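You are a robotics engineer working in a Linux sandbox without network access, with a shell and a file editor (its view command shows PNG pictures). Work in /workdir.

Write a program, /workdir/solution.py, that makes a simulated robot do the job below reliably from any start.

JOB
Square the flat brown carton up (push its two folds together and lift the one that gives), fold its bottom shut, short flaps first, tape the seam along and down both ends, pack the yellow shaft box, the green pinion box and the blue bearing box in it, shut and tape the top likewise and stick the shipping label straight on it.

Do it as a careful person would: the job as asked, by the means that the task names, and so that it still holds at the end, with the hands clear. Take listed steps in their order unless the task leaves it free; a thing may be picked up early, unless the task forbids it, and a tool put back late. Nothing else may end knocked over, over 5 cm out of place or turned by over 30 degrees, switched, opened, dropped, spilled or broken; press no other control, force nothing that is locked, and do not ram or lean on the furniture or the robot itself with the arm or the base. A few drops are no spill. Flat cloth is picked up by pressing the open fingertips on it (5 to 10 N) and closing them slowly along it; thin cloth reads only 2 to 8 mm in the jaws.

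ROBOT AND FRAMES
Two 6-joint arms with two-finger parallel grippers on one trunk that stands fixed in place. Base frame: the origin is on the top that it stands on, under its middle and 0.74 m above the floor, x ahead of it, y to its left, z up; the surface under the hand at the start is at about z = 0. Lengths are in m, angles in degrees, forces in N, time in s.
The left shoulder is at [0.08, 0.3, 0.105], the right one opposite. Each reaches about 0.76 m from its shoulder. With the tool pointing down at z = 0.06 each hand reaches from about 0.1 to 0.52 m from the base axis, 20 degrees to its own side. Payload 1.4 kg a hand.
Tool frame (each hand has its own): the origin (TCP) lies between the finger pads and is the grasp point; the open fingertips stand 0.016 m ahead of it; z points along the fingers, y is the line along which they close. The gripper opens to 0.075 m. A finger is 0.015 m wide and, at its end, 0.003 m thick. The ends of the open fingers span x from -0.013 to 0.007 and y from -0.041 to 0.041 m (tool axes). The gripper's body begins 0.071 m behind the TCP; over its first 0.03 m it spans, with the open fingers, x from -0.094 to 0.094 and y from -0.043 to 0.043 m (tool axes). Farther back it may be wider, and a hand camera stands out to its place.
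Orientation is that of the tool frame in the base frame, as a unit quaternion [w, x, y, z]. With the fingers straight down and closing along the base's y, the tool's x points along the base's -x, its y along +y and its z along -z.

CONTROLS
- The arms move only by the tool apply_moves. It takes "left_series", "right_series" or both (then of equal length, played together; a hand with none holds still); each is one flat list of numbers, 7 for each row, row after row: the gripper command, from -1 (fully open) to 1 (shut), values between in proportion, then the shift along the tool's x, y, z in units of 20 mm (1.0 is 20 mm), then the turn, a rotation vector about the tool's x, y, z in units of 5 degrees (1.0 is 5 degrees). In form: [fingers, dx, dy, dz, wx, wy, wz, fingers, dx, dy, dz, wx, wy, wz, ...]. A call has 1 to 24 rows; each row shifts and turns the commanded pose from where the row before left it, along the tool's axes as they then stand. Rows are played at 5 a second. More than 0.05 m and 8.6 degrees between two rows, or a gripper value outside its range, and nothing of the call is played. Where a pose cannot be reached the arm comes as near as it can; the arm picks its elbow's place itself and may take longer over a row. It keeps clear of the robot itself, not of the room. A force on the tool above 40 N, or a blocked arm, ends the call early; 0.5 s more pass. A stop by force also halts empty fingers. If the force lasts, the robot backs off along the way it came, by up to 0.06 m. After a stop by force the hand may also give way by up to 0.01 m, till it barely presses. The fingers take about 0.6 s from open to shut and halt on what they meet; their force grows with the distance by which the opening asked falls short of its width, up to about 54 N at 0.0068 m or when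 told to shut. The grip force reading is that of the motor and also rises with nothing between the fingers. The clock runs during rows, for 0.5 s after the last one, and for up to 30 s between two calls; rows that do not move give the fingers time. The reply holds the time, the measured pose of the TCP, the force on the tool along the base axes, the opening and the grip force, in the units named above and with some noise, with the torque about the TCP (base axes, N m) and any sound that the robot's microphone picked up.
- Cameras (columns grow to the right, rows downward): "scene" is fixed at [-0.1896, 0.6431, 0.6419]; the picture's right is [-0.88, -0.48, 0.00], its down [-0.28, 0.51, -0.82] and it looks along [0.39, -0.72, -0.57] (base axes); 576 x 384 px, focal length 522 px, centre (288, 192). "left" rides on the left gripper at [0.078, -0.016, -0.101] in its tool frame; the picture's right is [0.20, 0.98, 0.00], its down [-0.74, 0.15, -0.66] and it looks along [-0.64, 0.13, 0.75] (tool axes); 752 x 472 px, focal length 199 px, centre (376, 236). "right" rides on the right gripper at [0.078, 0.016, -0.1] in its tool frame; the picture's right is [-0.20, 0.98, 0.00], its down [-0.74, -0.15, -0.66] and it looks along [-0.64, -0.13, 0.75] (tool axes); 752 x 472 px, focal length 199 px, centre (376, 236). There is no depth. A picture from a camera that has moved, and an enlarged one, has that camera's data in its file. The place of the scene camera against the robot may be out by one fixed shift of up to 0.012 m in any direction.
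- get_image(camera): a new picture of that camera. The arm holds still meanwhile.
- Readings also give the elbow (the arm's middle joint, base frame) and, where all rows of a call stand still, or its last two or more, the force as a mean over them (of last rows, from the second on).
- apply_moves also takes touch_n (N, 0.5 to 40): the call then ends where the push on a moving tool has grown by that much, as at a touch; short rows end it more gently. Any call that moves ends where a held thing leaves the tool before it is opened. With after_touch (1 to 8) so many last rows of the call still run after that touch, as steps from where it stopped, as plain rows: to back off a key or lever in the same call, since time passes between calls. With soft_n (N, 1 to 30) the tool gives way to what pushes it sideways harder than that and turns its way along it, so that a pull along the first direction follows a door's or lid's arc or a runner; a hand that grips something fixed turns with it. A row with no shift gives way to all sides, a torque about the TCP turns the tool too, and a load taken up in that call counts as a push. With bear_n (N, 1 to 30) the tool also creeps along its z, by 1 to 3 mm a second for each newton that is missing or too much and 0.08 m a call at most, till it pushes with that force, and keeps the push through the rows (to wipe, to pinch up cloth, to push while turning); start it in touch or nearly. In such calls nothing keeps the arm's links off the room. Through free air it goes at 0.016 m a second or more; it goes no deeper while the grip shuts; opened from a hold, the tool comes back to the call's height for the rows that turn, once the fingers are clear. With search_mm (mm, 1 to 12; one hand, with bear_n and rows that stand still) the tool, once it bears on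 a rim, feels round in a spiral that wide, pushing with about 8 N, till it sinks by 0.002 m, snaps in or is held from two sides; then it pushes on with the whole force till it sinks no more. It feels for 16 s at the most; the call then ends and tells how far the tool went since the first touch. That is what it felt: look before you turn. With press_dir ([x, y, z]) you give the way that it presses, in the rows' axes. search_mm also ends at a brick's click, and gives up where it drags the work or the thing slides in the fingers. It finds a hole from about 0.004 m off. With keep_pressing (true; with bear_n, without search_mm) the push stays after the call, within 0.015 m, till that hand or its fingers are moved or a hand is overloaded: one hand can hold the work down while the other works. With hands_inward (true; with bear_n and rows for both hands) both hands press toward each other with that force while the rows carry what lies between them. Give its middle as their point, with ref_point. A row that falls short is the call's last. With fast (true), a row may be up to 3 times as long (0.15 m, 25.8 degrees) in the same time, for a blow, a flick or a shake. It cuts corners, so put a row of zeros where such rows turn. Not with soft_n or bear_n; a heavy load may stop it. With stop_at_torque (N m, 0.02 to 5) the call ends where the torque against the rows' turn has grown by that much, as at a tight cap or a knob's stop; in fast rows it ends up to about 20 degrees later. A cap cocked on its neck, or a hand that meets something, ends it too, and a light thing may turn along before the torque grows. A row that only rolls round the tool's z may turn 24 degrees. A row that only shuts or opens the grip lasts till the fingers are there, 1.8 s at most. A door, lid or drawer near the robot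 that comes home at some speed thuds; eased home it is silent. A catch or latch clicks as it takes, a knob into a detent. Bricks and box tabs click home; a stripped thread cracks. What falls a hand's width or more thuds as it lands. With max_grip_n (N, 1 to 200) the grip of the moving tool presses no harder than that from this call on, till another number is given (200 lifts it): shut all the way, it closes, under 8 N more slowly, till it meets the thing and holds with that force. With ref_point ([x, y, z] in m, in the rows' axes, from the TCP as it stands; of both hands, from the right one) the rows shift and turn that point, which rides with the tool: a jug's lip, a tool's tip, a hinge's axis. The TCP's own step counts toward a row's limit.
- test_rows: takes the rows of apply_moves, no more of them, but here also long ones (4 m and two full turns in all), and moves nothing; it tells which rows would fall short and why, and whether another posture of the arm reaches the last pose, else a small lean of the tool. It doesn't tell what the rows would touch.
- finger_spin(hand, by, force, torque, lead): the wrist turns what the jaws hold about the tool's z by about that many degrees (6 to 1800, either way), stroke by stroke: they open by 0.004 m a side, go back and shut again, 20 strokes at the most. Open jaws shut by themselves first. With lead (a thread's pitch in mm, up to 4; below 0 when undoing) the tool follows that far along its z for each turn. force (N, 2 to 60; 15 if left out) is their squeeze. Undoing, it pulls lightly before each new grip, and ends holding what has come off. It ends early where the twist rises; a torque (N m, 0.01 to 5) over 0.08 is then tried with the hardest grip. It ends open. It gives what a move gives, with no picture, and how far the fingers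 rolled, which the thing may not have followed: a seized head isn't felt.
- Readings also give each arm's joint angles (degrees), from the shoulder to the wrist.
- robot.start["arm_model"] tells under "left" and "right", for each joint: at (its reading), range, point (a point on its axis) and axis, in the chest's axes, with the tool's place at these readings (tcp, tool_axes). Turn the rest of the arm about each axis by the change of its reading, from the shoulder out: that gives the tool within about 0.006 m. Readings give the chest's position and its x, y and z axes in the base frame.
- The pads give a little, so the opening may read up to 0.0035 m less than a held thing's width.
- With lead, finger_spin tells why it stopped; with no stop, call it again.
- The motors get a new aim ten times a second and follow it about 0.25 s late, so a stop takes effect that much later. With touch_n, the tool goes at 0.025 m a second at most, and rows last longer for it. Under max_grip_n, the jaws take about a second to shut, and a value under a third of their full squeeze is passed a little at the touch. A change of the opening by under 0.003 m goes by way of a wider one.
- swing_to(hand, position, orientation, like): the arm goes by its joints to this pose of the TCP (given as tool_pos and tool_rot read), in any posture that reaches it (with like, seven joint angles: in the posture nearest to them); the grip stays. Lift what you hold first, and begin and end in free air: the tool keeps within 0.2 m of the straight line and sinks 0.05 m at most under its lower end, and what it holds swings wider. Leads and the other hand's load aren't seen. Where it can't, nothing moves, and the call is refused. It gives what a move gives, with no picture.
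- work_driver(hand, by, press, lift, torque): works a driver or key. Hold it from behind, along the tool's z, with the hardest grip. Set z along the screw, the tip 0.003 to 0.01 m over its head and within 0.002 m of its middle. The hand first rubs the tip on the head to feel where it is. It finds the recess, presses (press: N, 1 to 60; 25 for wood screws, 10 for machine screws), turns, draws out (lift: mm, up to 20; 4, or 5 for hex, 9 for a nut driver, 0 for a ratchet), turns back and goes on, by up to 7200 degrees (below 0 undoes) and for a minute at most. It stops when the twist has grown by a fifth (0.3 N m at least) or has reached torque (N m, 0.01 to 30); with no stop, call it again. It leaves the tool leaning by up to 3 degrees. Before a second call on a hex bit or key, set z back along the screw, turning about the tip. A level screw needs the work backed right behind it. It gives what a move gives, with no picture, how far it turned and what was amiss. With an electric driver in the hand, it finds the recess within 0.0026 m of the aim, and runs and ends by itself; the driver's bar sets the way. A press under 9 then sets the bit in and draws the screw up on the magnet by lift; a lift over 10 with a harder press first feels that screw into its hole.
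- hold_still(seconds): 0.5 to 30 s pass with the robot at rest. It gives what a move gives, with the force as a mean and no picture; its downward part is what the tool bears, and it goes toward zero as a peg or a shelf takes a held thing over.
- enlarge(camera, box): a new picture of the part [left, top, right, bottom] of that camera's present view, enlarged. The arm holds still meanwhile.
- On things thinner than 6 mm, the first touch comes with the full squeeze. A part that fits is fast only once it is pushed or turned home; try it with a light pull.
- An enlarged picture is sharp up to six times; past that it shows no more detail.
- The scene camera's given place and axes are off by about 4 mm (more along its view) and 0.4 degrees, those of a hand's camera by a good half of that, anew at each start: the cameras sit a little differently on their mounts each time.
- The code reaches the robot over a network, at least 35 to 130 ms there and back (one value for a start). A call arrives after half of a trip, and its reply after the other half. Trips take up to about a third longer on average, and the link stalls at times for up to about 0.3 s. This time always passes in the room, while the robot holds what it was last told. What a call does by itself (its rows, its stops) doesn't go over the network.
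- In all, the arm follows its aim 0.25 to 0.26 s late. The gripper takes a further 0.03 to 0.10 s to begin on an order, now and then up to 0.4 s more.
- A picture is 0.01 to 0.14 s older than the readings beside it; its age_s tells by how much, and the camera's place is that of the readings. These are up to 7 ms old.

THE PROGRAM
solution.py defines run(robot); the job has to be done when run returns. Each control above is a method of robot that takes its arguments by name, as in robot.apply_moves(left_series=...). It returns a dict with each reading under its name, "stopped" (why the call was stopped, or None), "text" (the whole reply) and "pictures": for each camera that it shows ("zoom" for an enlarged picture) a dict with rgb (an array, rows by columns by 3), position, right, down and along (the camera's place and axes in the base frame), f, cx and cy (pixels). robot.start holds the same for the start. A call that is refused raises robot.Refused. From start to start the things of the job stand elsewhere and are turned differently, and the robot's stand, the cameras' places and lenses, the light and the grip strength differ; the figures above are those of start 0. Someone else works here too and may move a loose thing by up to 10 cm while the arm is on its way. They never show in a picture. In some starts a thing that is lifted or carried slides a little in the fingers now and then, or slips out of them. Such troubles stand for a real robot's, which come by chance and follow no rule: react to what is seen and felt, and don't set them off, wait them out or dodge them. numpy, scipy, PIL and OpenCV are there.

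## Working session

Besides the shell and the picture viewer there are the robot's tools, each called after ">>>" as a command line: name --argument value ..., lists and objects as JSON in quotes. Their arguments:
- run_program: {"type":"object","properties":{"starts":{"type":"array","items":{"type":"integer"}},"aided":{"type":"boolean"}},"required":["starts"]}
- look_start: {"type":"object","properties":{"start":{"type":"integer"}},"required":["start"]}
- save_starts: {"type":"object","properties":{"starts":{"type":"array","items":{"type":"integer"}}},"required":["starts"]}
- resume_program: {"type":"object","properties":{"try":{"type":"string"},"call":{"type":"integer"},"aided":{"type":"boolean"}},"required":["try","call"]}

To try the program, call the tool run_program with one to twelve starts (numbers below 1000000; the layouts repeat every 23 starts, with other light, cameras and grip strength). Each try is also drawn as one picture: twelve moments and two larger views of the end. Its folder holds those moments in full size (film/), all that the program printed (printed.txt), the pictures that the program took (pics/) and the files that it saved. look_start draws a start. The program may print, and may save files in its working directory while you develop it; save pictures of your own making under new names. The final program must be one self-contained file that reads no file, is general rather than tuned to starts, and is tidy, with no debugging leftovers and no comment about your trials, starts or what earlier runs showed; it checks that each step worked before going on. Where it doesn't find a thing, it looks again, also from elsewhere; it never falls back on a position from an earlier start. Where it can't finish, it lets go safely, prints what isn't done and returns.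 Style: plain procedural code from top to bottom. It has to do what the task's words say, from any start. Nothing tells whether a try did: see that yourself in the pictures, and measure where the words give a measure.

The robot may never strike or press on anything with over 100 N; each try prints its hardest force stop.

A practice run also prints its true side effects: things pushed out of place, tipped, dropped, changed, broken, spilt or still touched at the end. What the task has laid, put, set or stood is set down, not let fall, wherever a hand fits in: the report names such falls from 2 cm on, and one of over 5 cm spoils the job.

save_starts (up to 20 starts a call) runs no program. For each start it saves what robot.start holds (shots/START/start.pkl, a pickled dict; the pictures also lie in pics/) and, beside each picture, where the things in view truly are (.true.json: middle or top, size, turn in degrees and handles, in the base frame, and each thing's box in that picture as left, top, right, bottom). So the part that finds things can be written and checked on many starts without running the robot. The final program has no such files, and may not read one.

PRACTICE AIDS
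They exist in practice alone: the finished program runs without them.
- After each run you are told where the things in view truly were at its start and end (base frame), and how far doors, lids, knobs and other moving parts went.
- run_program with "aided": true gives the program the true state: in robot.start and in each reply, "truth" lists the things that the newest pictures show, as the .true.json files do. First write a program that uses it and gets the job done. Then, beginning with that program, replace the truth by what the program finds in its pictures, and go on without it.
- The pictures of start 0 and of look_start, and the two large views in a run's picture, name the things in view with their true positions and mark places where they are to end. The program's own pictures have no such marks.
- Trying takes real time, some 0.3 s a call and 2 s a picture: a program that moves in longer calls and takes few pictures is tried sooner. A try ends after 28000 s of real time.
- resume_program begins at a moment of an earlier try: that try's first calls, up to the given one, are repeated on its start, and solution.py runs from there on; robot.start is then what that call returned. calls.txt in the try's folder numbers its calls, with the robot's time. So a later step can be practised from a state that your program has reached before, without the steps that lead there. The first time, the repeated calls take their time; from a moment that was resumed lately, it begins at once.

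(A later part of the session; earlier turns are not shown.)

View /workdir/v/all0.png

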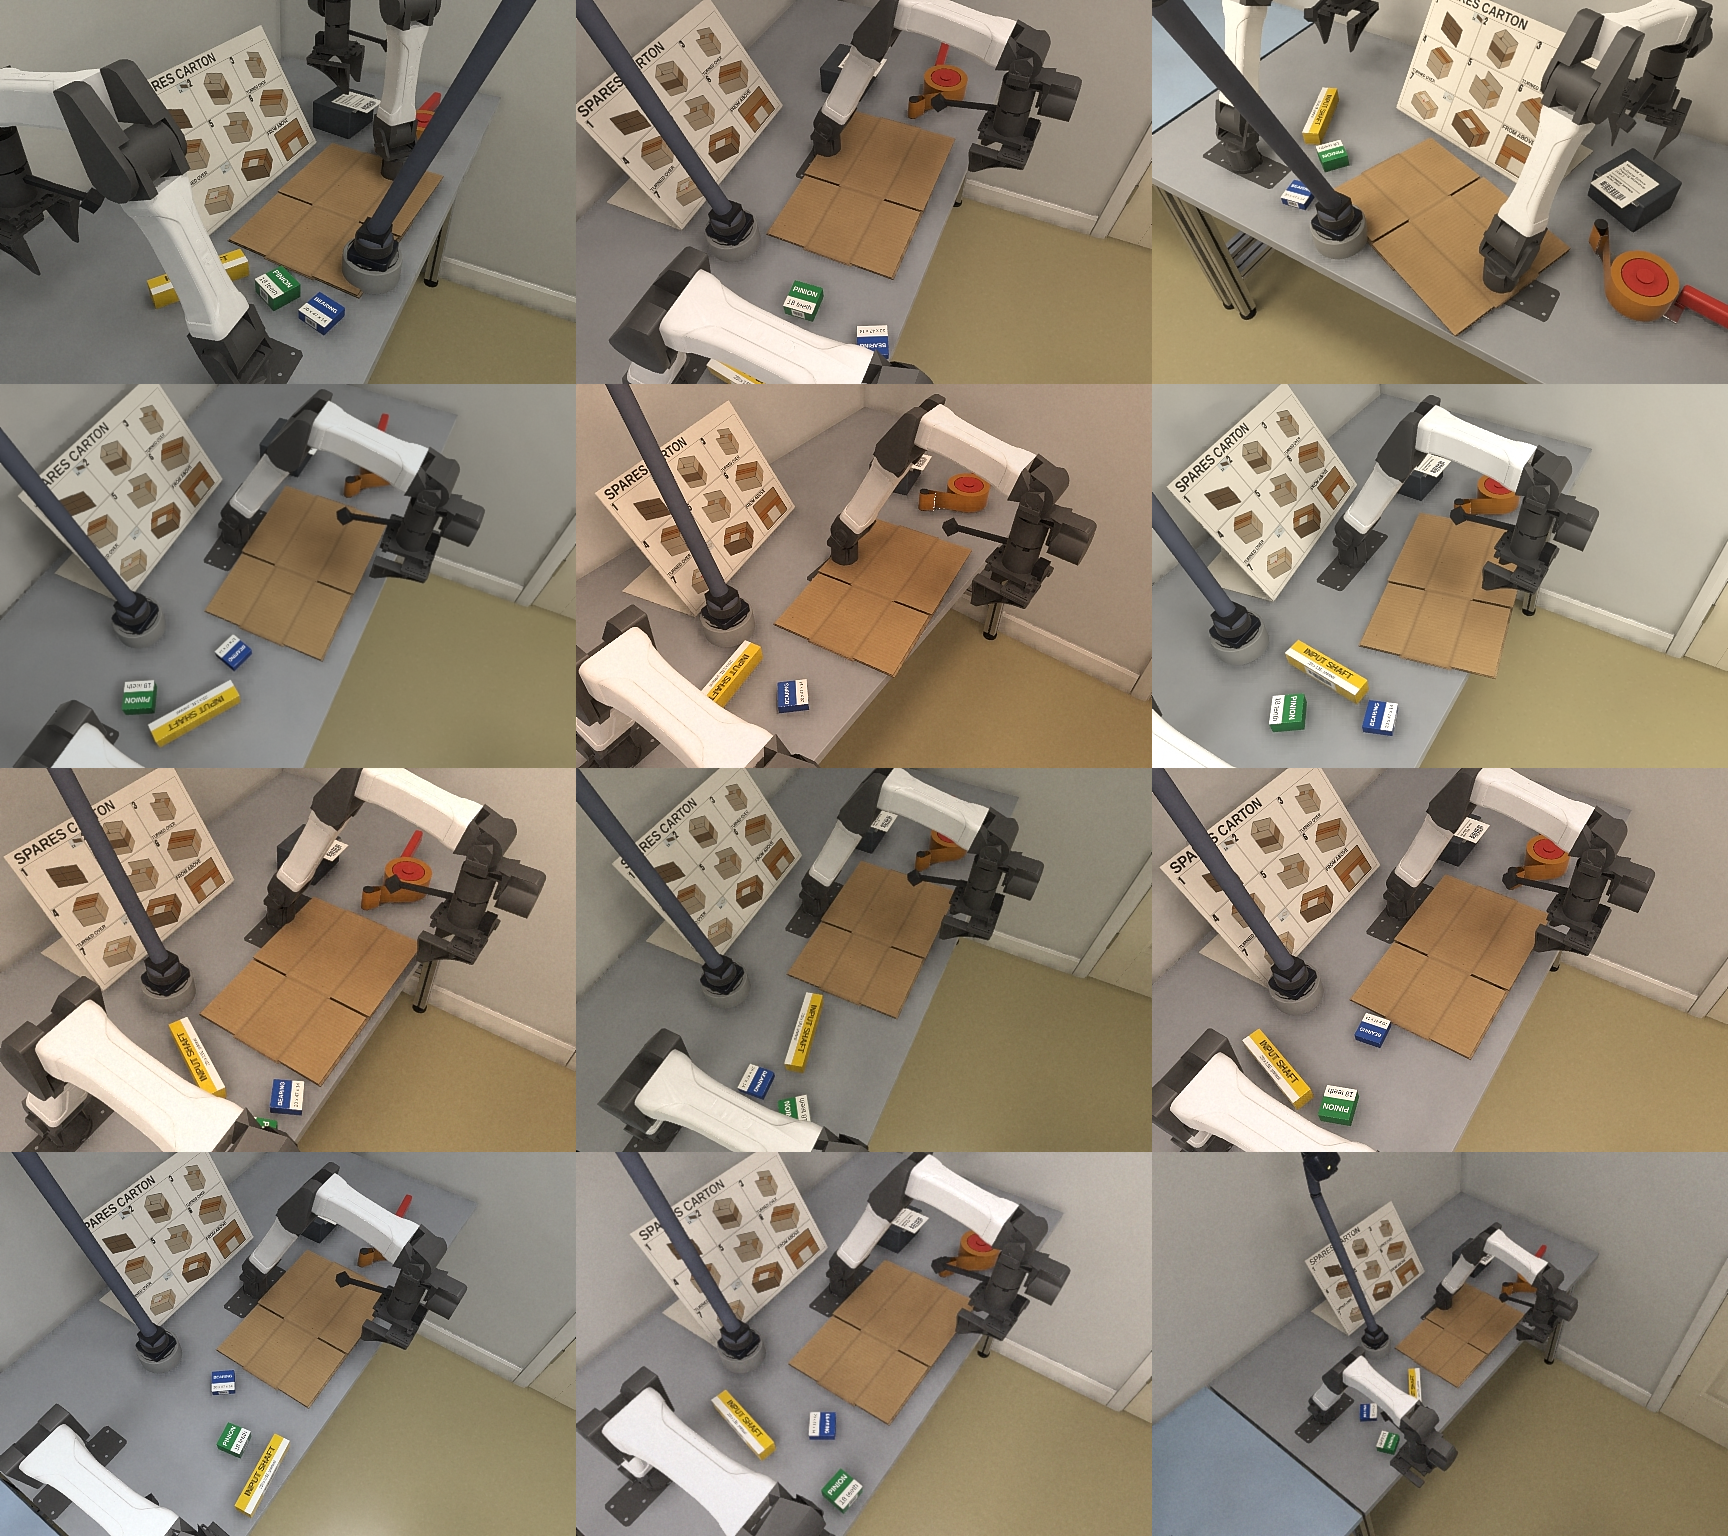

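View /workdir/v/s0.png

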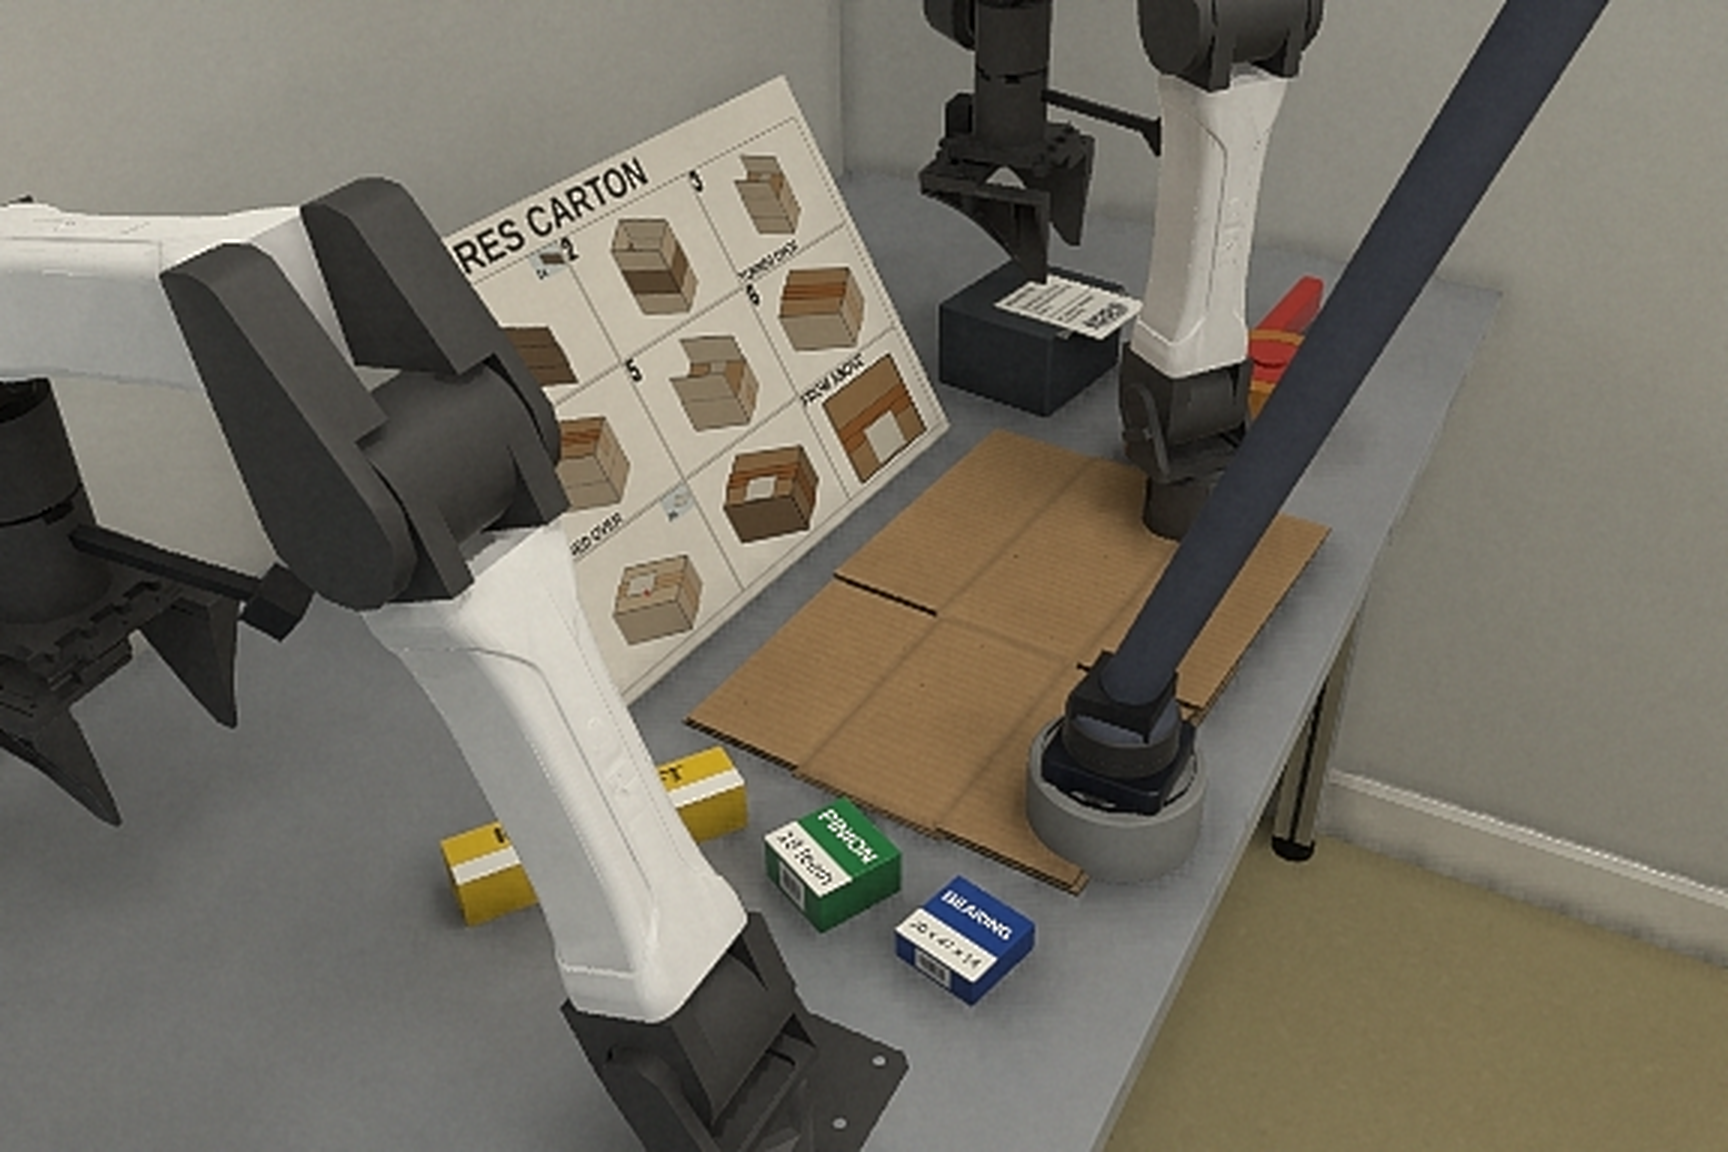

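```bash
cd /workdir; cat > solution.py <<'EOF'
def run(robot):
    print([m for m in dir(robot) if not m.startswith('_')])
    import json
    print(json.dumps(robot.start.get('truth')))
    for box in ([0,20,110,130],[100,20,210,130],[0,110,110,220],[100,100,210,210],[310,30,410,130],[230,30,330,110],[180,100,390,290]):
        r=robot.enlarge(camera='scene',box=box)
    print(r['text'])
EOF
```

```text
(no output)
```

>>> run_program --starts '[1]' --aided true

```text
start 1: the program ran to its end; ended at 1 s after 7 calls; force stops 0; side effects: none; picture: runs/003_start1/film.png
truly, at the start (base frame, m): flat brown carton middle [0.185, 0.155, 0.002], turned 90.0 degrees; yellow shaft box middle [0.191, -0.235, 0.017], turned -6.0 degrees; flat brown carton inside top [0.23, 0.155, 0.089], turned 90.0 degrees; green pinion box middle [0.192, -0.072, 0.015], turned 5.0 degrees; blue bearing box middle [0.334, -0.095, 0.01], turned -155.0 degrees; shipping label middle [0.042, 0.55, 0.075], turned 90.0 degrees; flat brown carton back bottom flap middle [0.279, 0.325, 0.012], turned to 0.0 degrees (shut 90.0, open 0.0); flat brown carton front bottom flap middle [0.279, 0.155, 0.002], turned to 0.0 degrees (shut 90.0, open 0.0); flat brown carton back wall middle [0.185, 0.325, 0.012], turned to 178.0 degrees (shut 90.0, open 0.0); flat brown carton left bottom flap middle [0.275, 0.12, 0.009], turned to 0.0 degrees (shut 90.0, open 0.0); flat brown carton left wall middle [0.185, 0.12, 0.009], turned to 2.0 degrees (shut 90.0, open 0.0); flat brown carton back top flap middle [0.091, 0.325, 0.012], turned to 0.0 degrees (shut 90.0, open 0.0); flat brown carton front top flap middle [0.091, 0.155, 0.002], turned to 0.0 degrees (shut 90.0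, open 0.0); red tape gun middle [0.23, 0.636, 0.029], turned -82.0 degrees; flat brown carton left top flap middle [0.095, 0.12, 0.009], turned to 0.0 degrees (shut 90.0, open 0.0)
truly, at the end (base frame, m): flat brown carton middle [0.185, 0.155, 0.002], turned 90.0 degrees; yellow shaft box middle [0.191, -0.235, 0.017], turned -6.0 degrees; flat brown carton inside top [0.23, 0.155, 0.089], turned 90.0 degrees; green pinion box middle [0.192, -0.072, 0.015], turned 5.0 degrees; blue bearing box middle [0.334, -0.095, 0.01], turned -155.0 degrees; shipping label middle [0.042, 0.55, 0.075], turned 90.0 degrees; flat brown carton back bottom flap middle [0.279, 0.325, 0.012], turned to 0.0 degrees (shut 90.0, open 0.0); flat brown carton front bottom flap middle [0.279, 0.155, 0.002], turned to 0.0 degrees (shut 90.0, open 0.0); flat brown carton back wall middle [0.185, 0.325, 0.012], turned to 178.0 degrees (shut 90.0, open 0.0); flat brown carton left bottom flap middle [0.275, 0.12, 0.009], turned to 0.0 degrees (shut 90.0, open 0.0); flat brown carton left wall middle [0.185, 0.12, 0.009], turned to 2.0 degrees (shut 90.0, open 0.0); flat brown carton back top flap middle [0.091, 0.325, 0.012], turned to 0.0 degrees (shut 90.0, open 0.0); flat brown carton front top flap middle [0.091, 0.155, 0.002], turned to 0.0 degrees (shut 90.0, open 0.0); red tape gun middle [0.23, 0.636, 0.029], turned -82.0 degrees; flat brown carton left top flap middle [0.095, 0.12, 0.009], turned to 0.0 degrees (shut 90.0, open 0.0)
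truly, parts that move: flat brown carton back bottom flap turns from 90 (shut) to 0 (open) degrees: 0 at the start, 0 to 0 on the way, 0 at the end; flat brown carton front bottom flap turns from 90 (shut) to 0 (open) degrees: 0 at the start, 0 to 0 on the way, 0 at the end; flat brown carton back wall turns from 90 (shut) to 0 (open) degrees: 178 at the start, 178 to 178 on the way, 178 at the end; flat brown carton left bottom flap turns from 90 (shut) to 0 (open) degrees: 0 at the start, 0 to 0 on the way, 0 at the end; flat brown carton left wall turns from 90 (shut) to 0 (open) degrees: 2 at the start, 2 to 2 on the way, 2 at the end; flat brown carton back top flap turns from 90 (shut) to 0 (open) degrees: 0 at the start, 0 to 0 on the way, 0 at the end; flat brown carton front top flap turns from 90 (shut) to 0 (open) degrees: 0 at the start, 0 to 0 on the way, 0 at the end; flat brown carton left top flap turns from 90 (shut) to 0 (open) degrees: 0 at the start, 0 to 0 on the way, 0 at the end
"name": "flat brown carton inside", "top": [0.23, 0.155, 0.089], "size": [0.228, 0.158], "yaw": 90.0}, {"name": "green pinion box", "centre": [0.192, -0.072, 0.015], "size": [0.054, 0.054, 0.03], "yaw": 5.0, "tilt": 0, "foot_top_z": [0.0, 0.03]}, {"name": "blue bearing box", "centre": [0.334, -0.095, 0.01], "size": [0.052, 0.052, 0.02], "yaw": -155.0, "tilt": 0, "foot_top_z": [0.0, 0.02]}, {"name": "shipping label", "centre": [0.042, 0.55, 0.075], "size": [0.076, 0.1, 0.0], "yaw": 90.0, "tilt": 0, "foot_top_z": [0.074, 0.076]}, {"name": "flat brown carton back bottom flap", "centre": [0.279, 0.325, 0.012], "handles": [[0.314, 0.364, 0.012]], "moves": "turns", "axis": [0.0, 1.0, 0.0], "pivot": [0.236, 0.325, 0.012], "now": 0.0, "shut_open": [90.0, 0.0]}, {"name": "flat brown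 carton front bottom flap", "centre": [0.279, 0.155, 0.002], "handles": [[0.314, 0.116, 0.002]], "moves": "turns", "axis": [0.0, -1.0, 0.0], "pivot": [0.236, 0.155, 0.002], "now": 0.0, "shut_open": [90.0, 0.0]}, {"name": "flat brown carton back wall", "centre": [0.185, 0.325, 0.012], "moves": "turns", "axis": [1.0, 0.0, 0.0], "pivot": [0.185, 0.445, 0.01], "now": 178.0, "shut_open": [90.0, 0.0]}, {"name": "flat brown carton left bottom flap", "centre": [0.275, 0.12, 0.009], "handles": [[0.31, 0.147, 0.01]], "moves": "turns", "axis": [0.0, 1.0, 0.03], "pivot": [0.232, 0.12, 0.009], "now": 0.0, "shut_open": [90.0, 0.0]}, {"name": "flat brown carton left wall", "centre": [0.185, 0.12, 0.009], "moves": "turns", "axis": [1.0, 0.0, 0.0], "pivot": [0.185, 0.205, 0.01], "now": 2.0, "shut_open": [90.0, 0.0]}, {"name": "flat brown carton back top flap", "centre": [0.091, 0.325, 0.012], "handles": [[0.056, 0.325, 0.012]], "moves": "turns", "axis": [0.0, -1.0, 0.0], "pivot": [0.134, 0.325, 0.012], "now": 0.0, "shut_open": [90.0, 0.0]}, {"name": "flat brown carton front top flap", "centre": [0.091, 0.155, 0.002], "handles": [[0.056, 0.155, 0.002]], "moves": "turns", "axis": [0.0, 1.0, 0.0], "pivot": [0.134, 0.155, 0.002], "now": 0.0, "shut_open": [90.0, 0.0]}, {"name": "red tape gun", "centre": [0.23, 0.636, 0.029], "size": [0.307, 0.125, 0.058], "yaw": -82.0, "tilt": 0, "foot_top_z": [0.0, 0.058], "handles": [[0.2, 0.726, 0.029]]}, {"name": "flat brown carton left top flap", "centre": [0.095, 0.12, 0.009], "handles": [[0.06, 0.12, 0.009]], "moves": "turns", "axis": [0.0, -1.0, -0.03], "pivot": [0.138, 0.12, 0.009], "now": 0.0, "shut_open": [90.0, 0.0]}]
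2.02 times; it has an f, cx and cy of its own
```

View /workdir/v/all1.png

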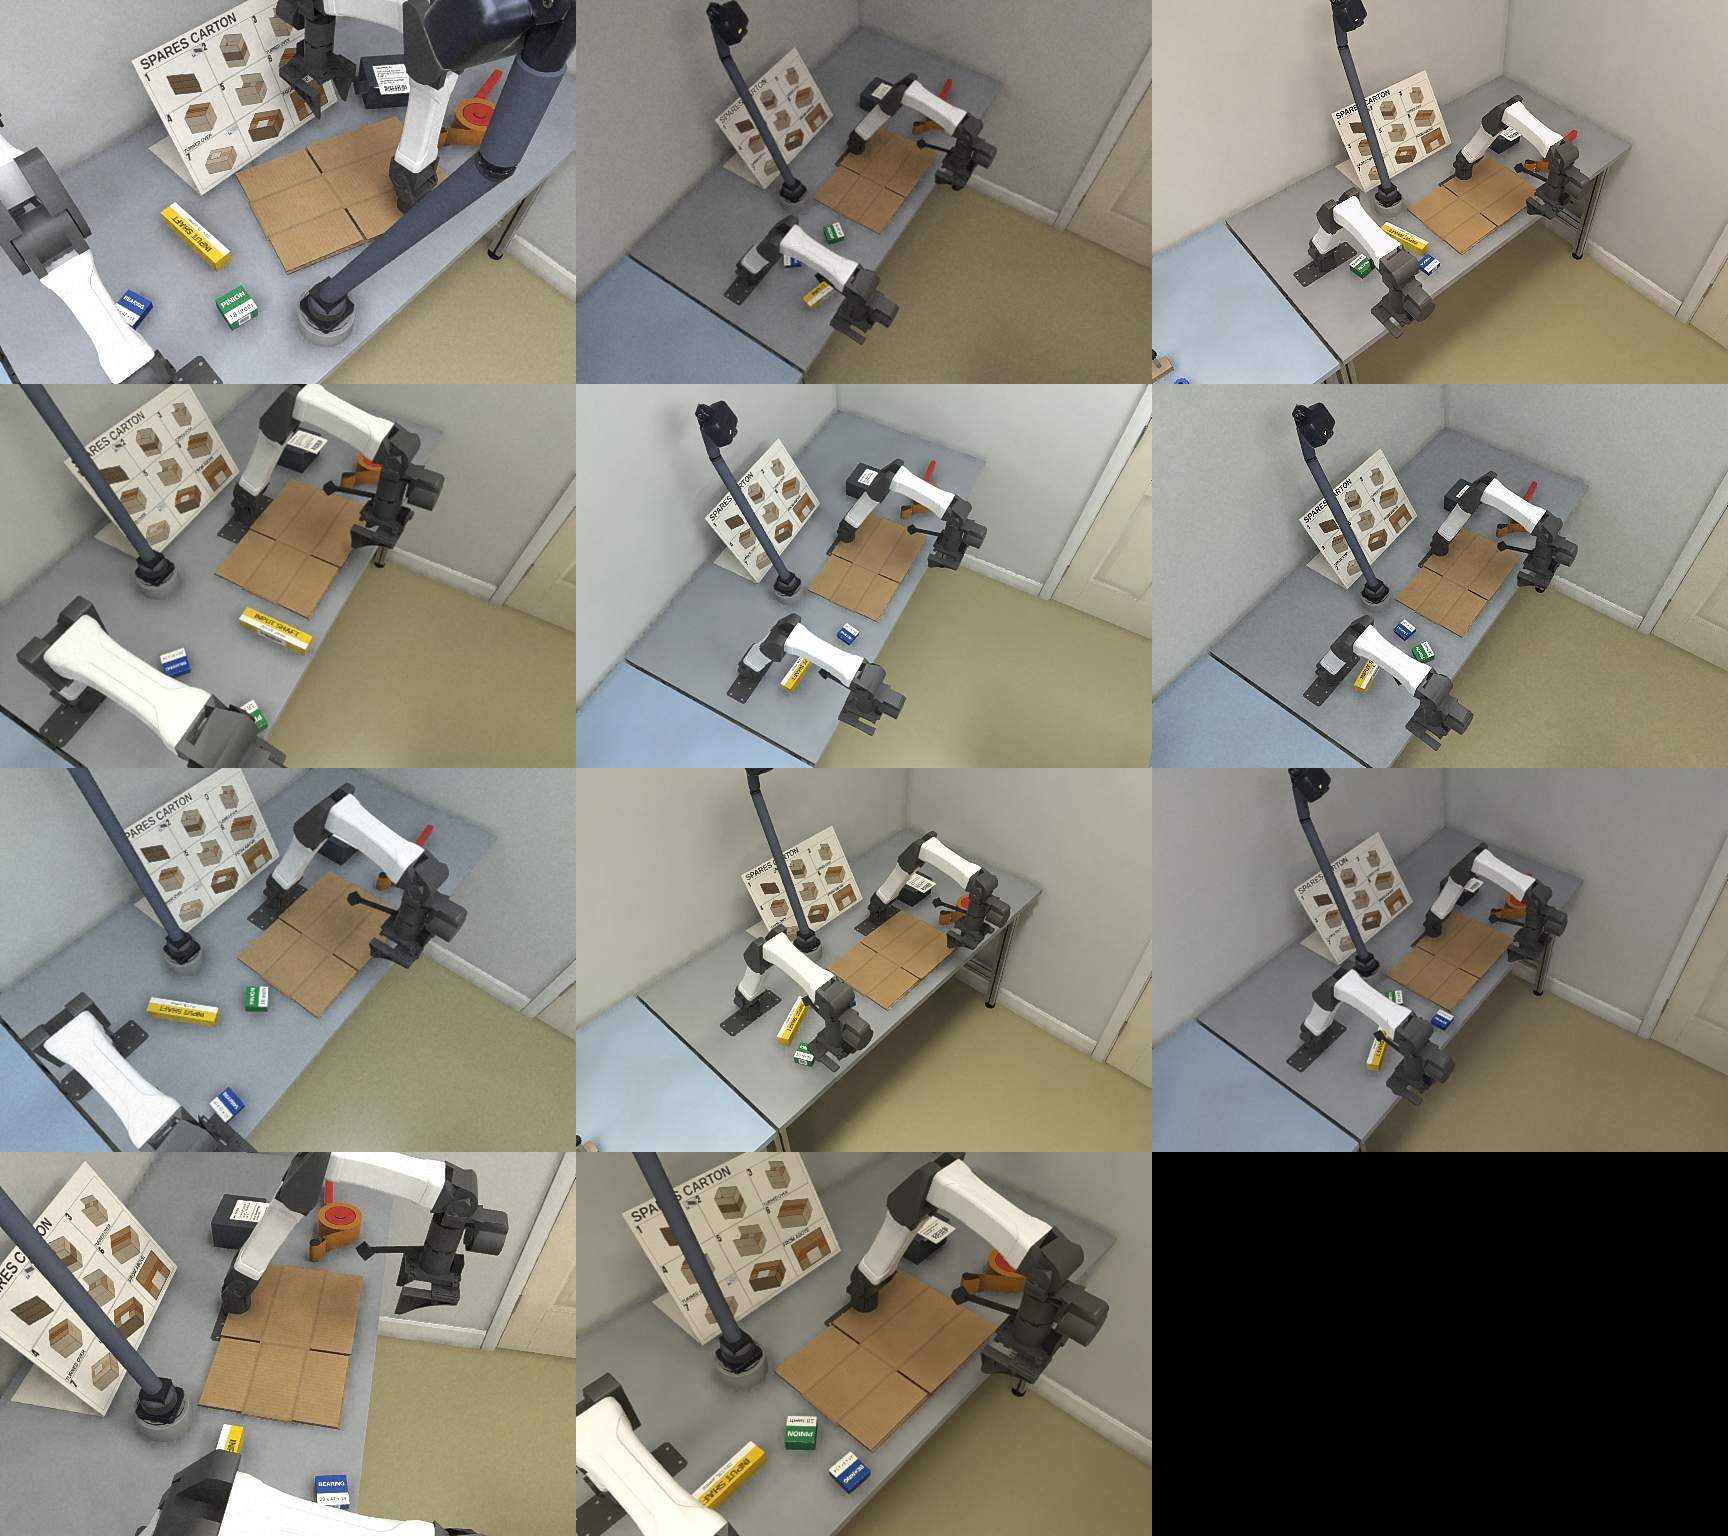

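```bash
cd /workdir; ls runs/003_start1 runs/003_start1/*/; head -c 600 runs/003_start1/printed.txt; cat runs/003_start1/calls.txt; python3 -c "
from PIL import Image
import glob
fs=sorted(glob.glob('runs/003_start1/pics/*zoom*.png'))
ims=[Image.open(f) for f in fs]
print([i.size for i in ims])
W=Image.new('RGB',(1536,1536))
for k in range(4): W.paste(ims[k].resize((768,768)),((k%2)*768,(k//2)*768))
W.save('v/a.png')
W=Image.new('RGB',(1536,768))
W.paste(ims[4],(0,0));W.paste(ims[6],(768,0));W.save('v/b.png')
"
```

```text
runs/003_start1:
calls.txt
film
film.png
pics
printed.txt
solution.py

runs/003_start1/film/:
00_0s.png
01_0s.png
02_0s.png
03_0s.png
04_0s.png
05_0s.png
06_1s.png
07_1s.png
08_1s.png
09_1s.png
10_1s.png
11_1s.png

runs/003_start1/pics/:
000_left.json
000_left.png
000_right.json
000_right.png
000_scene.json
000_scene.png
001_zoom.json
001_zoom.png
002_zoom.json
002_zoom.png
003_zoom.json
003_zoom.png
004_zoom.json
004_zoom.png
005_zoom.json
005_zoom.png
006_zoom.json
006_zoom.png
007_zoom.json
007_zoom.png
['Refused', 'start']
[{"name": "flat brown carton", "centre": [0.185, 0.155, 0.002], "size": [0.24, 0.101, 0.004], "yaw": 90.0, "tilt": 0, "foot_top_z": [0.0, 0.004]}, {"name": "yellow shaft box", "centre": [0.191, -0.235, 0.017], "size": [0.165, 0.036, 0.034], "yaw": -6.0, "tilt": 0, "foot_top_z": [0.0, 0.034]}, {"name": "flat brown carton inside", "top": [0.23, 0.155, 0.089], "size": [0.228, 0.158], "yaw": 90.0}, {"name": "green pinion box", "centre": [0.192, -0.072, 0.015], "size": [0.054, 0.054, 0.03], "yaw": 5.0, "tilt": 0, "foot_top_z": [0.0, 0.03]}, {"name": "blue bearing box", "centre"1 0.1 s enlarge
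2 0.2 s enlarge
3 0.3 s enlarge
4 0.4 s enlarge
5 0.6 s enlarge
6 0.7 s enlarge
7 0.8 s enlarge
[(576, 384), (576, 384), (576, 384), (576, 384), (576, 384), (576, 384), (576, 384)]
```

View /workdir/v/a.png

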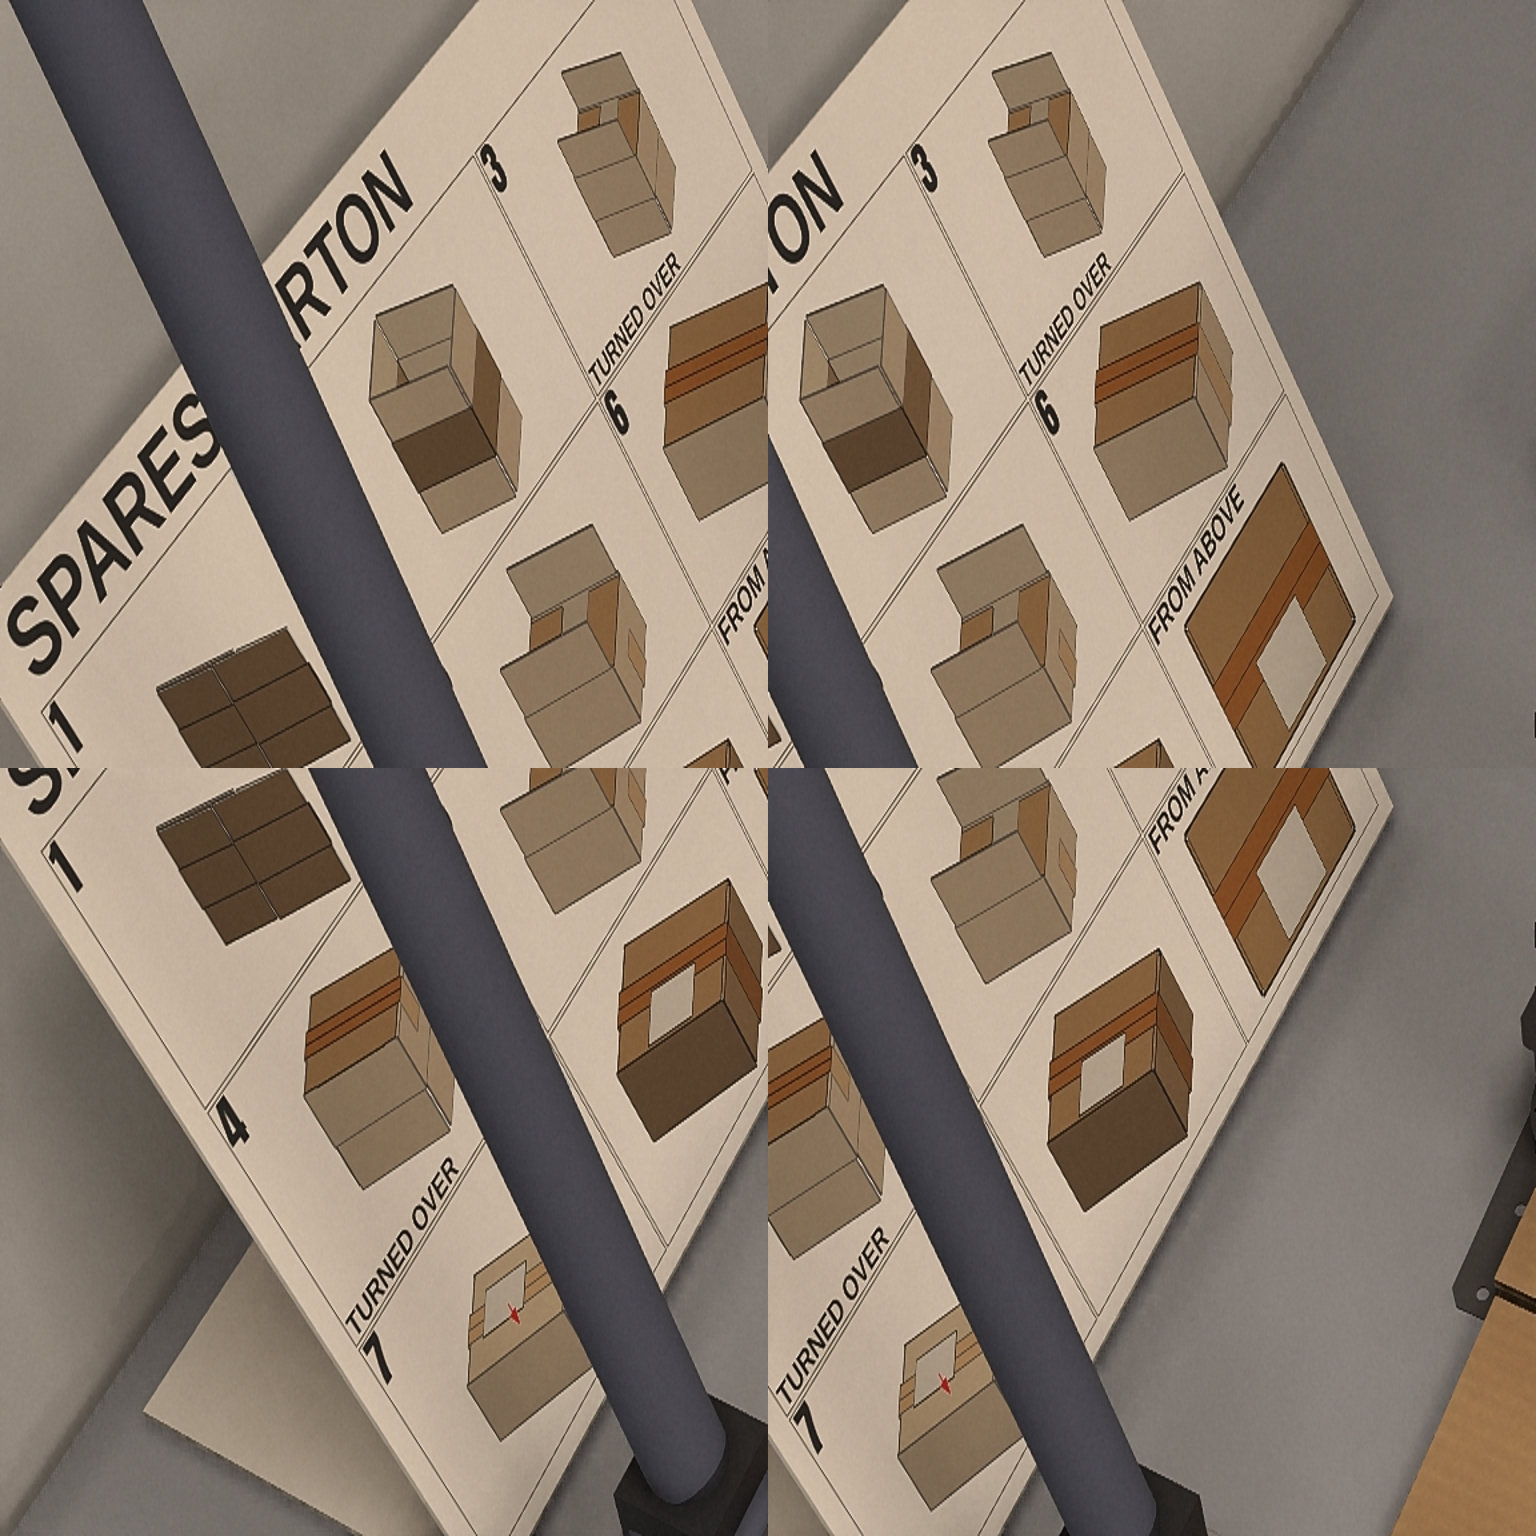

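View /workdir/v/b.png

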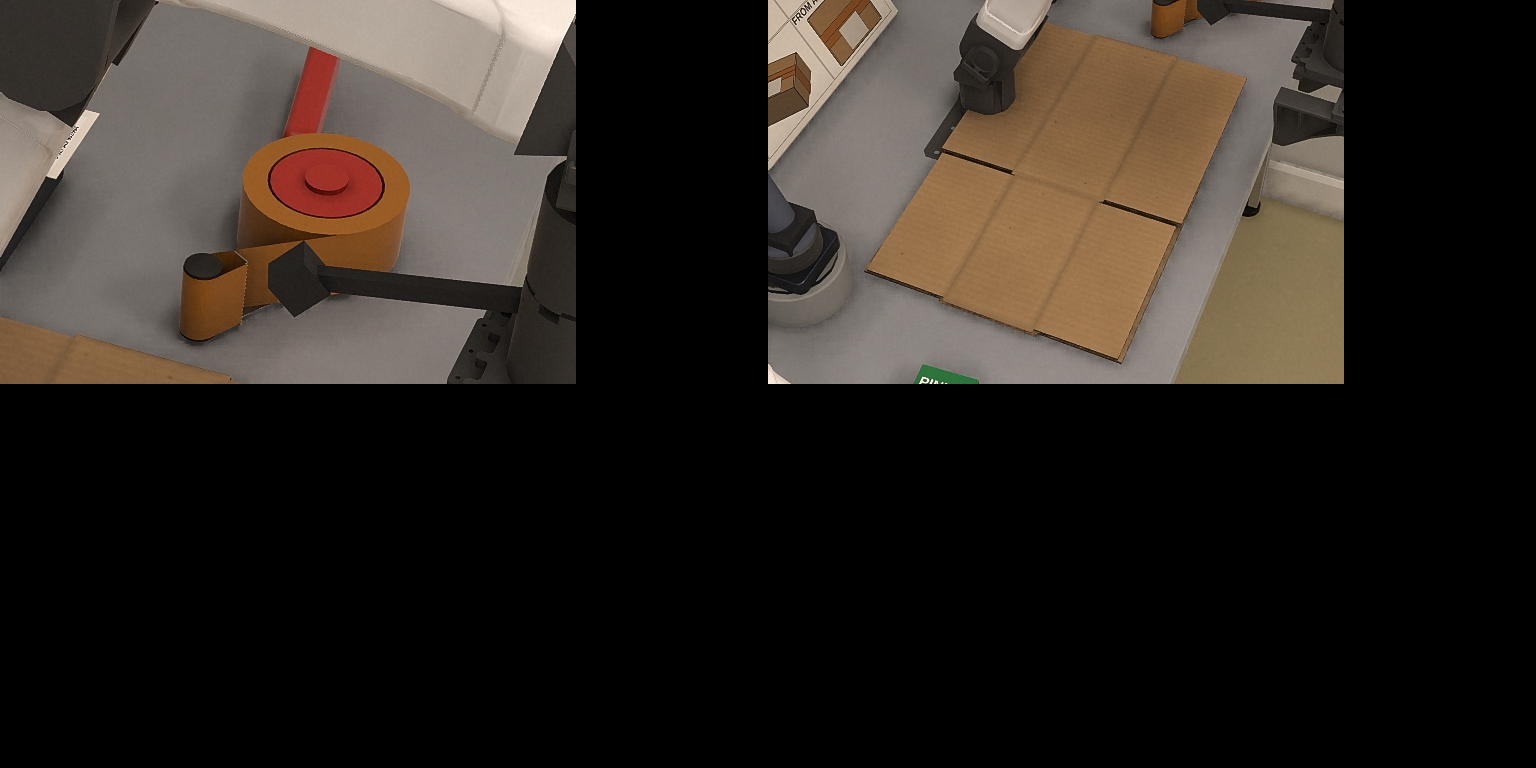

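```bash
cd /workdir; cat > solution.py <<'EOF'
import time
def run(robot):
    def sh(tag,r):
        print(tag, r['clock'], r['left_tool_pos'], r['left_tool_rot'], r['left_ft_force'], r['stopped'], list(r.get('pictures',{}).keys()), len(r.get('truth',[])), round(time.time()-t0,2))
    t0=time.time()
    sh('start',robot.start)
    for i in range(3):
        r=robot.apply_moves(left_series=[-1,0,0,0,0,0,0]); sh('zero',r)
    print(r['text'])
    r=robot.apply_moves(left_series=[-1,0,0,-1,0,0,0]); sh('up',r)
    r=robot.apply_moves(left_series=[-1,0,0,1,0,0,0]); sh('down',r)
    r=robot.apply_moves(left_series=[-1,0,0,-1,0,0,0]); sh('up',r)
    r=robot.apply_moves(left_series=[-1,0,0,1,0,0,0]); sh('down',r)
    r=robot.apply_moves(left_series=[-1,0.2,0.6,-0.05,0,0,0]*24); sh('long',r)
    r=robot.hold_still(seconds=10); sh('hold',r)
    r=robot.test_rows(left_series=[-1,0,0,-2,0,0,0]*4); print(r)
    r=robot.swing_to(hand='left',position=[0.25,0.5,0.16],orientation=[0,0,1,0]); sh('swing',r); print(r['text'])
    r=robot.get_image(camera='left'); sh('img',r)
    r=robot.enlarge(camera='left',box=[280,0,580,200]); sh('img',r)
    r=robot.apply_moves(left_series=[-1,0,0,0,0,0,0]); sh('zero',r)
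    r=robot.apply_moves(left_series=[-1,0,0,-2,0,0,0]*3); sh('toohigh',r); print(r['text'])
    r=robot.apply_moves(left_series=[-1,0,0,1,0,0,0]*2); sh('back',r)
EOF
```

```text
(no output)
```

>>> run_program --starts '[1]' --aided true

```text
start 1: the program crashed; ended at 23 s after 12 calls; force stops 0; side effects: none; picture: runs/004_start1/film.png
truly, at the start (base frame, m): flat brown carton middle [0.185, 0.155, 0.002], turned 90.0 degrees; yellow shaft box middle [0.191, -0.235, 0.017], turned -6.0 degrees; flat brown carton inside top [0.23, 0.155, 0.089], turned 90.0 degrees; green pinion box middle [0.192, -0.072, 0.015], turned 5.0 degrees; blue bearing box middle [0.334, -0.095, 0.01], turned -155.0 degrees; shipping label middle [0.042, 0.55, 0.075], turned 90.0 degrees; flat brown carton back bottom flap middle [0.279, 0.325, 0.012], turned to 0.0 degrees (shut 90.0, open 0.0); flat brown carton front bottom flap middle [0.279, 0.155, 0.002], turned to 0.0 degrees (shut 90.0, open 0.0); flat brown carton back wall middle [0.185, 0.325, 0.012], turned to 178.0 degrees (shut 90.0, open 0.0); flat brown carton left bottom flap middle [0.275, 0.12, 0.009], turned to 0.0 degrees (shut 90.0, open 0.0); flat brown carton left wall middle [0.185, 0.12, 0.009], turned to 2.0 degrees (shut 90.0, open 0.0); flat brown carton back top flap middle [0.091, 0.325, 0.012], turned to 0.0 degrees (shut 90.0, open 0.0); flat brown carton front top flap middle [0.091, 0.155, 0.002], turned to 0.0 degrees (shut 90.0, open 0.0); red tape gun middle [0.23, 0.636, 0.029], turned -82.0 degrees; flat brown carton left top flap middle [0.095, 0.12, 0.009], turned to 0.0 degrees (shut 90.0, open 0.0)
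truly, at the end (base frame, m): flat brown carton middle [0.185, 0.155, 0.002], turned 90.0 degrees; yellow shaft box middle [0.191, -0.235, 0.017], turned -6.0 degrees; flat brown carton inside top [0.23, 0.155, 0.089], turned 90.0 degrees; green pinion box middle [0.192, -0.072, 0.015], turned 5.0 degrees; blue bearing box middle [0.334, -0.095, 0.01], turned -155.0 degrees; shipping label middle [0.042, 0.55, 0.075], turned 90.0 degrees; red tape gun middle [0.23, 0.636, 0.029], turned -82.0 degrees; flat brown carton right bottom flap middle [0.275, 0.36, 0.005], turned to -0.0 degrees (shut 90.0, open 0.0); flat brown carton right wall middle [0.185, 0.36, 0.005], turned to 2.0 degrees (shut 90.0, open 0.0); flat brown carton back bottom flap middle [0.279, 0.325, 0.012], turned to 0.0 degrees (shut 90.0, open 0.0); flat brown carton back wall middle [0.185, 0.325, 0.012], turned to 178.0 degrees (shut 90.0, open 0.0); label feeder middle [0.009, 0.55, 0.038], turned 90.0 degrees; flat brown carton back top flap middle [0.091, 0.325, 0.012], turned to 0.0 degrees (shut 90.0, open 0.0); flat brown carton front bottom flap middle [0.279, 0.155, 0.002], turned to 0.0 degrees (shut 90.0, open 0.0); flat brown carton front top flap middle [0.091, 0.155, 0.002], turned to 0.0 degrees (shut 90.0, open 0.0); flat brown carton left bottom flap middle [0.275, 0.12, 0.009], turned to 0.0 degrees (shut 90.0, open 0.0)
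truly, parts that move: flat brown carton back bottom flap turns from 90 (shut) to 0 (open) degrees: 0 at the start, 0 to 0 on the way, 0 at the end; flat brown carton front bottom flap turns from 90 (shut) to 0 (open) degrees: 0 at the start, 0 to 0 on the way, 0 at the end; flat brown carton back wall turns from 90 (shut) to 0 (open) degrees: 178 at the start, 178 to 178 on the way, 178 at the end; flat brown carton left bottom flap turns from 90 (shut) to 0 (open) degrees: 0 at the start, 0 to 0 on the way, 0 at the end; flat brown carton left wall turns from 90 (shut) to 0 (open) degrees: 2 at the start, 2 to 2 on the way, 2 at the end; flat brown carton back top flap turns from 90 (shut) to 0 (open) degrees: 0 at the start, 0 to 0 on the way, 0 at the end; flat brown carton front top flap turns from 90 (shut) to 0 (open) degrees: 0 at the start, 0 to 0 on the way, 0 at the end; flat brown carton left top flap turns from 90 (shut) to 0 (open) degrees: 0 at the start, 0 to 0 on the way, 0 at the end
t_open': [90.0, 0.0]}, {'name': 'flat brown carton back wall', 'centre': [0.185, 0.325, 0.012], 'moves': 'turns', 'axis': [1.0, 0.0, 0.0], 'pivot': [0.185, 0.445, 0.01], 'now': 178.0, 'shut_open': [90.0, 0.0]}, {'name': 'label feeder', 'centre': [0.009, 0.55, 0.038], 'size': [0.12, 0.118, 0.075], 'yaw': 90.0, 'tilt': 0, 'foot_top_z': [0.0, 0.075]}, {'name': 'flat brown carton back top flap', 'centre': [0.091, 0.325, 0.012], 'handles': [[0.056, 0.325, 0.012]], 'moves': 'turns', 'axis': [0.0, -1.0, 0.0], 'pivot': [0.134, 0.325, 0.012], 'now': 0.0, 'shut_open': [90.0, 0.0]}, {'name': 'flat brown carton front bottom flap', 'centre': [0.279, 0.155, 0.002], 'handles': [[0.314, 0.116, 0.002]], 'moves': 'turns', 'axis': [0.0, -1.0, 0.0], 'pivot': [0.236, 0.155, 0.002], 'now': 0.0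, 'shut_open': [90.0, 0.0]}, {'name': 'flat brown carton left bottom flap', 'centre': [0.275, 0.12, 0.009], 'handles': [[0.31, 0.147, 0.01]], 'moves': 'turns', 'axis': [0.0, 1.0, 0.03], 'pivot': [0.232, 0.12, 0.009], 'now': 0.0, 'shut_open': [90.0, 0.0]}], 'pictures': {}}
swing 22.5 [0.2507, 0.5006, 0.1597] [0.0, -0.003, 1.0, 0.001] [2.4, 0.4, 2.2] None [] 16 30.13
clock: 22.5
left_tool_pos: [0.2507, 0.5006, 0.1597]
left_tool_rot: [0.0, -0.003, 1.0, 0.001]
left_ft_force: [2.4, 0.4, 2.2]
left_ft_torque: [-0.01, 0.08, 0.04]
left_width: 0.075
left_grasp_force: 0.2
left_joint angles: [-40.5, 8.3, 0.0, 87.7, 83.8, 90.1, -40.3]
left_elbow: [0.1041, 0.3381, 0.3659]
right_tool_pos: [0.3936, -0.2963, 0.1219]
right_tool_rot: [-0.018, 0.0, 1.0, 0.003]
right_ft_force: [0.1, -0.7, 1.0]
right_ft_torque: [0.01, 0.0, 0.01]
right_width: 0.075
right_grasp_force: 0.1
right_joint angles: [0.4, 25.7, 0.0, 74.0, 82.3, 89.6, 0.4]
right_elbow: [0.1949, -0.2991, 0.3428]
chest position: [-0.0001, -0.0, 0.105]
chest axes: [[1.0, 0.0, 0.0], [0.0, 1.0, 0.0], [0.0, 0.0, 1.0]]
Traceback (most recent call last):
  File "solution.py", line 18, in run
    r=robot.get_image(camera='left'); sh('img',r)
                                      ~~^^^^^^^^^
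  File "solution.py", line 4, in sh
    print(tag, r['clock'], r['left_tool_pos'], r['left_tool_rot'], r['left_ft_force'], r['stopped'], list(r.get('pictures',{}).keys()), len(r.get('truth',[])), round(time.time()-t0,2))
               ~^^^^^^^^^
KeyError: 'clock'
```

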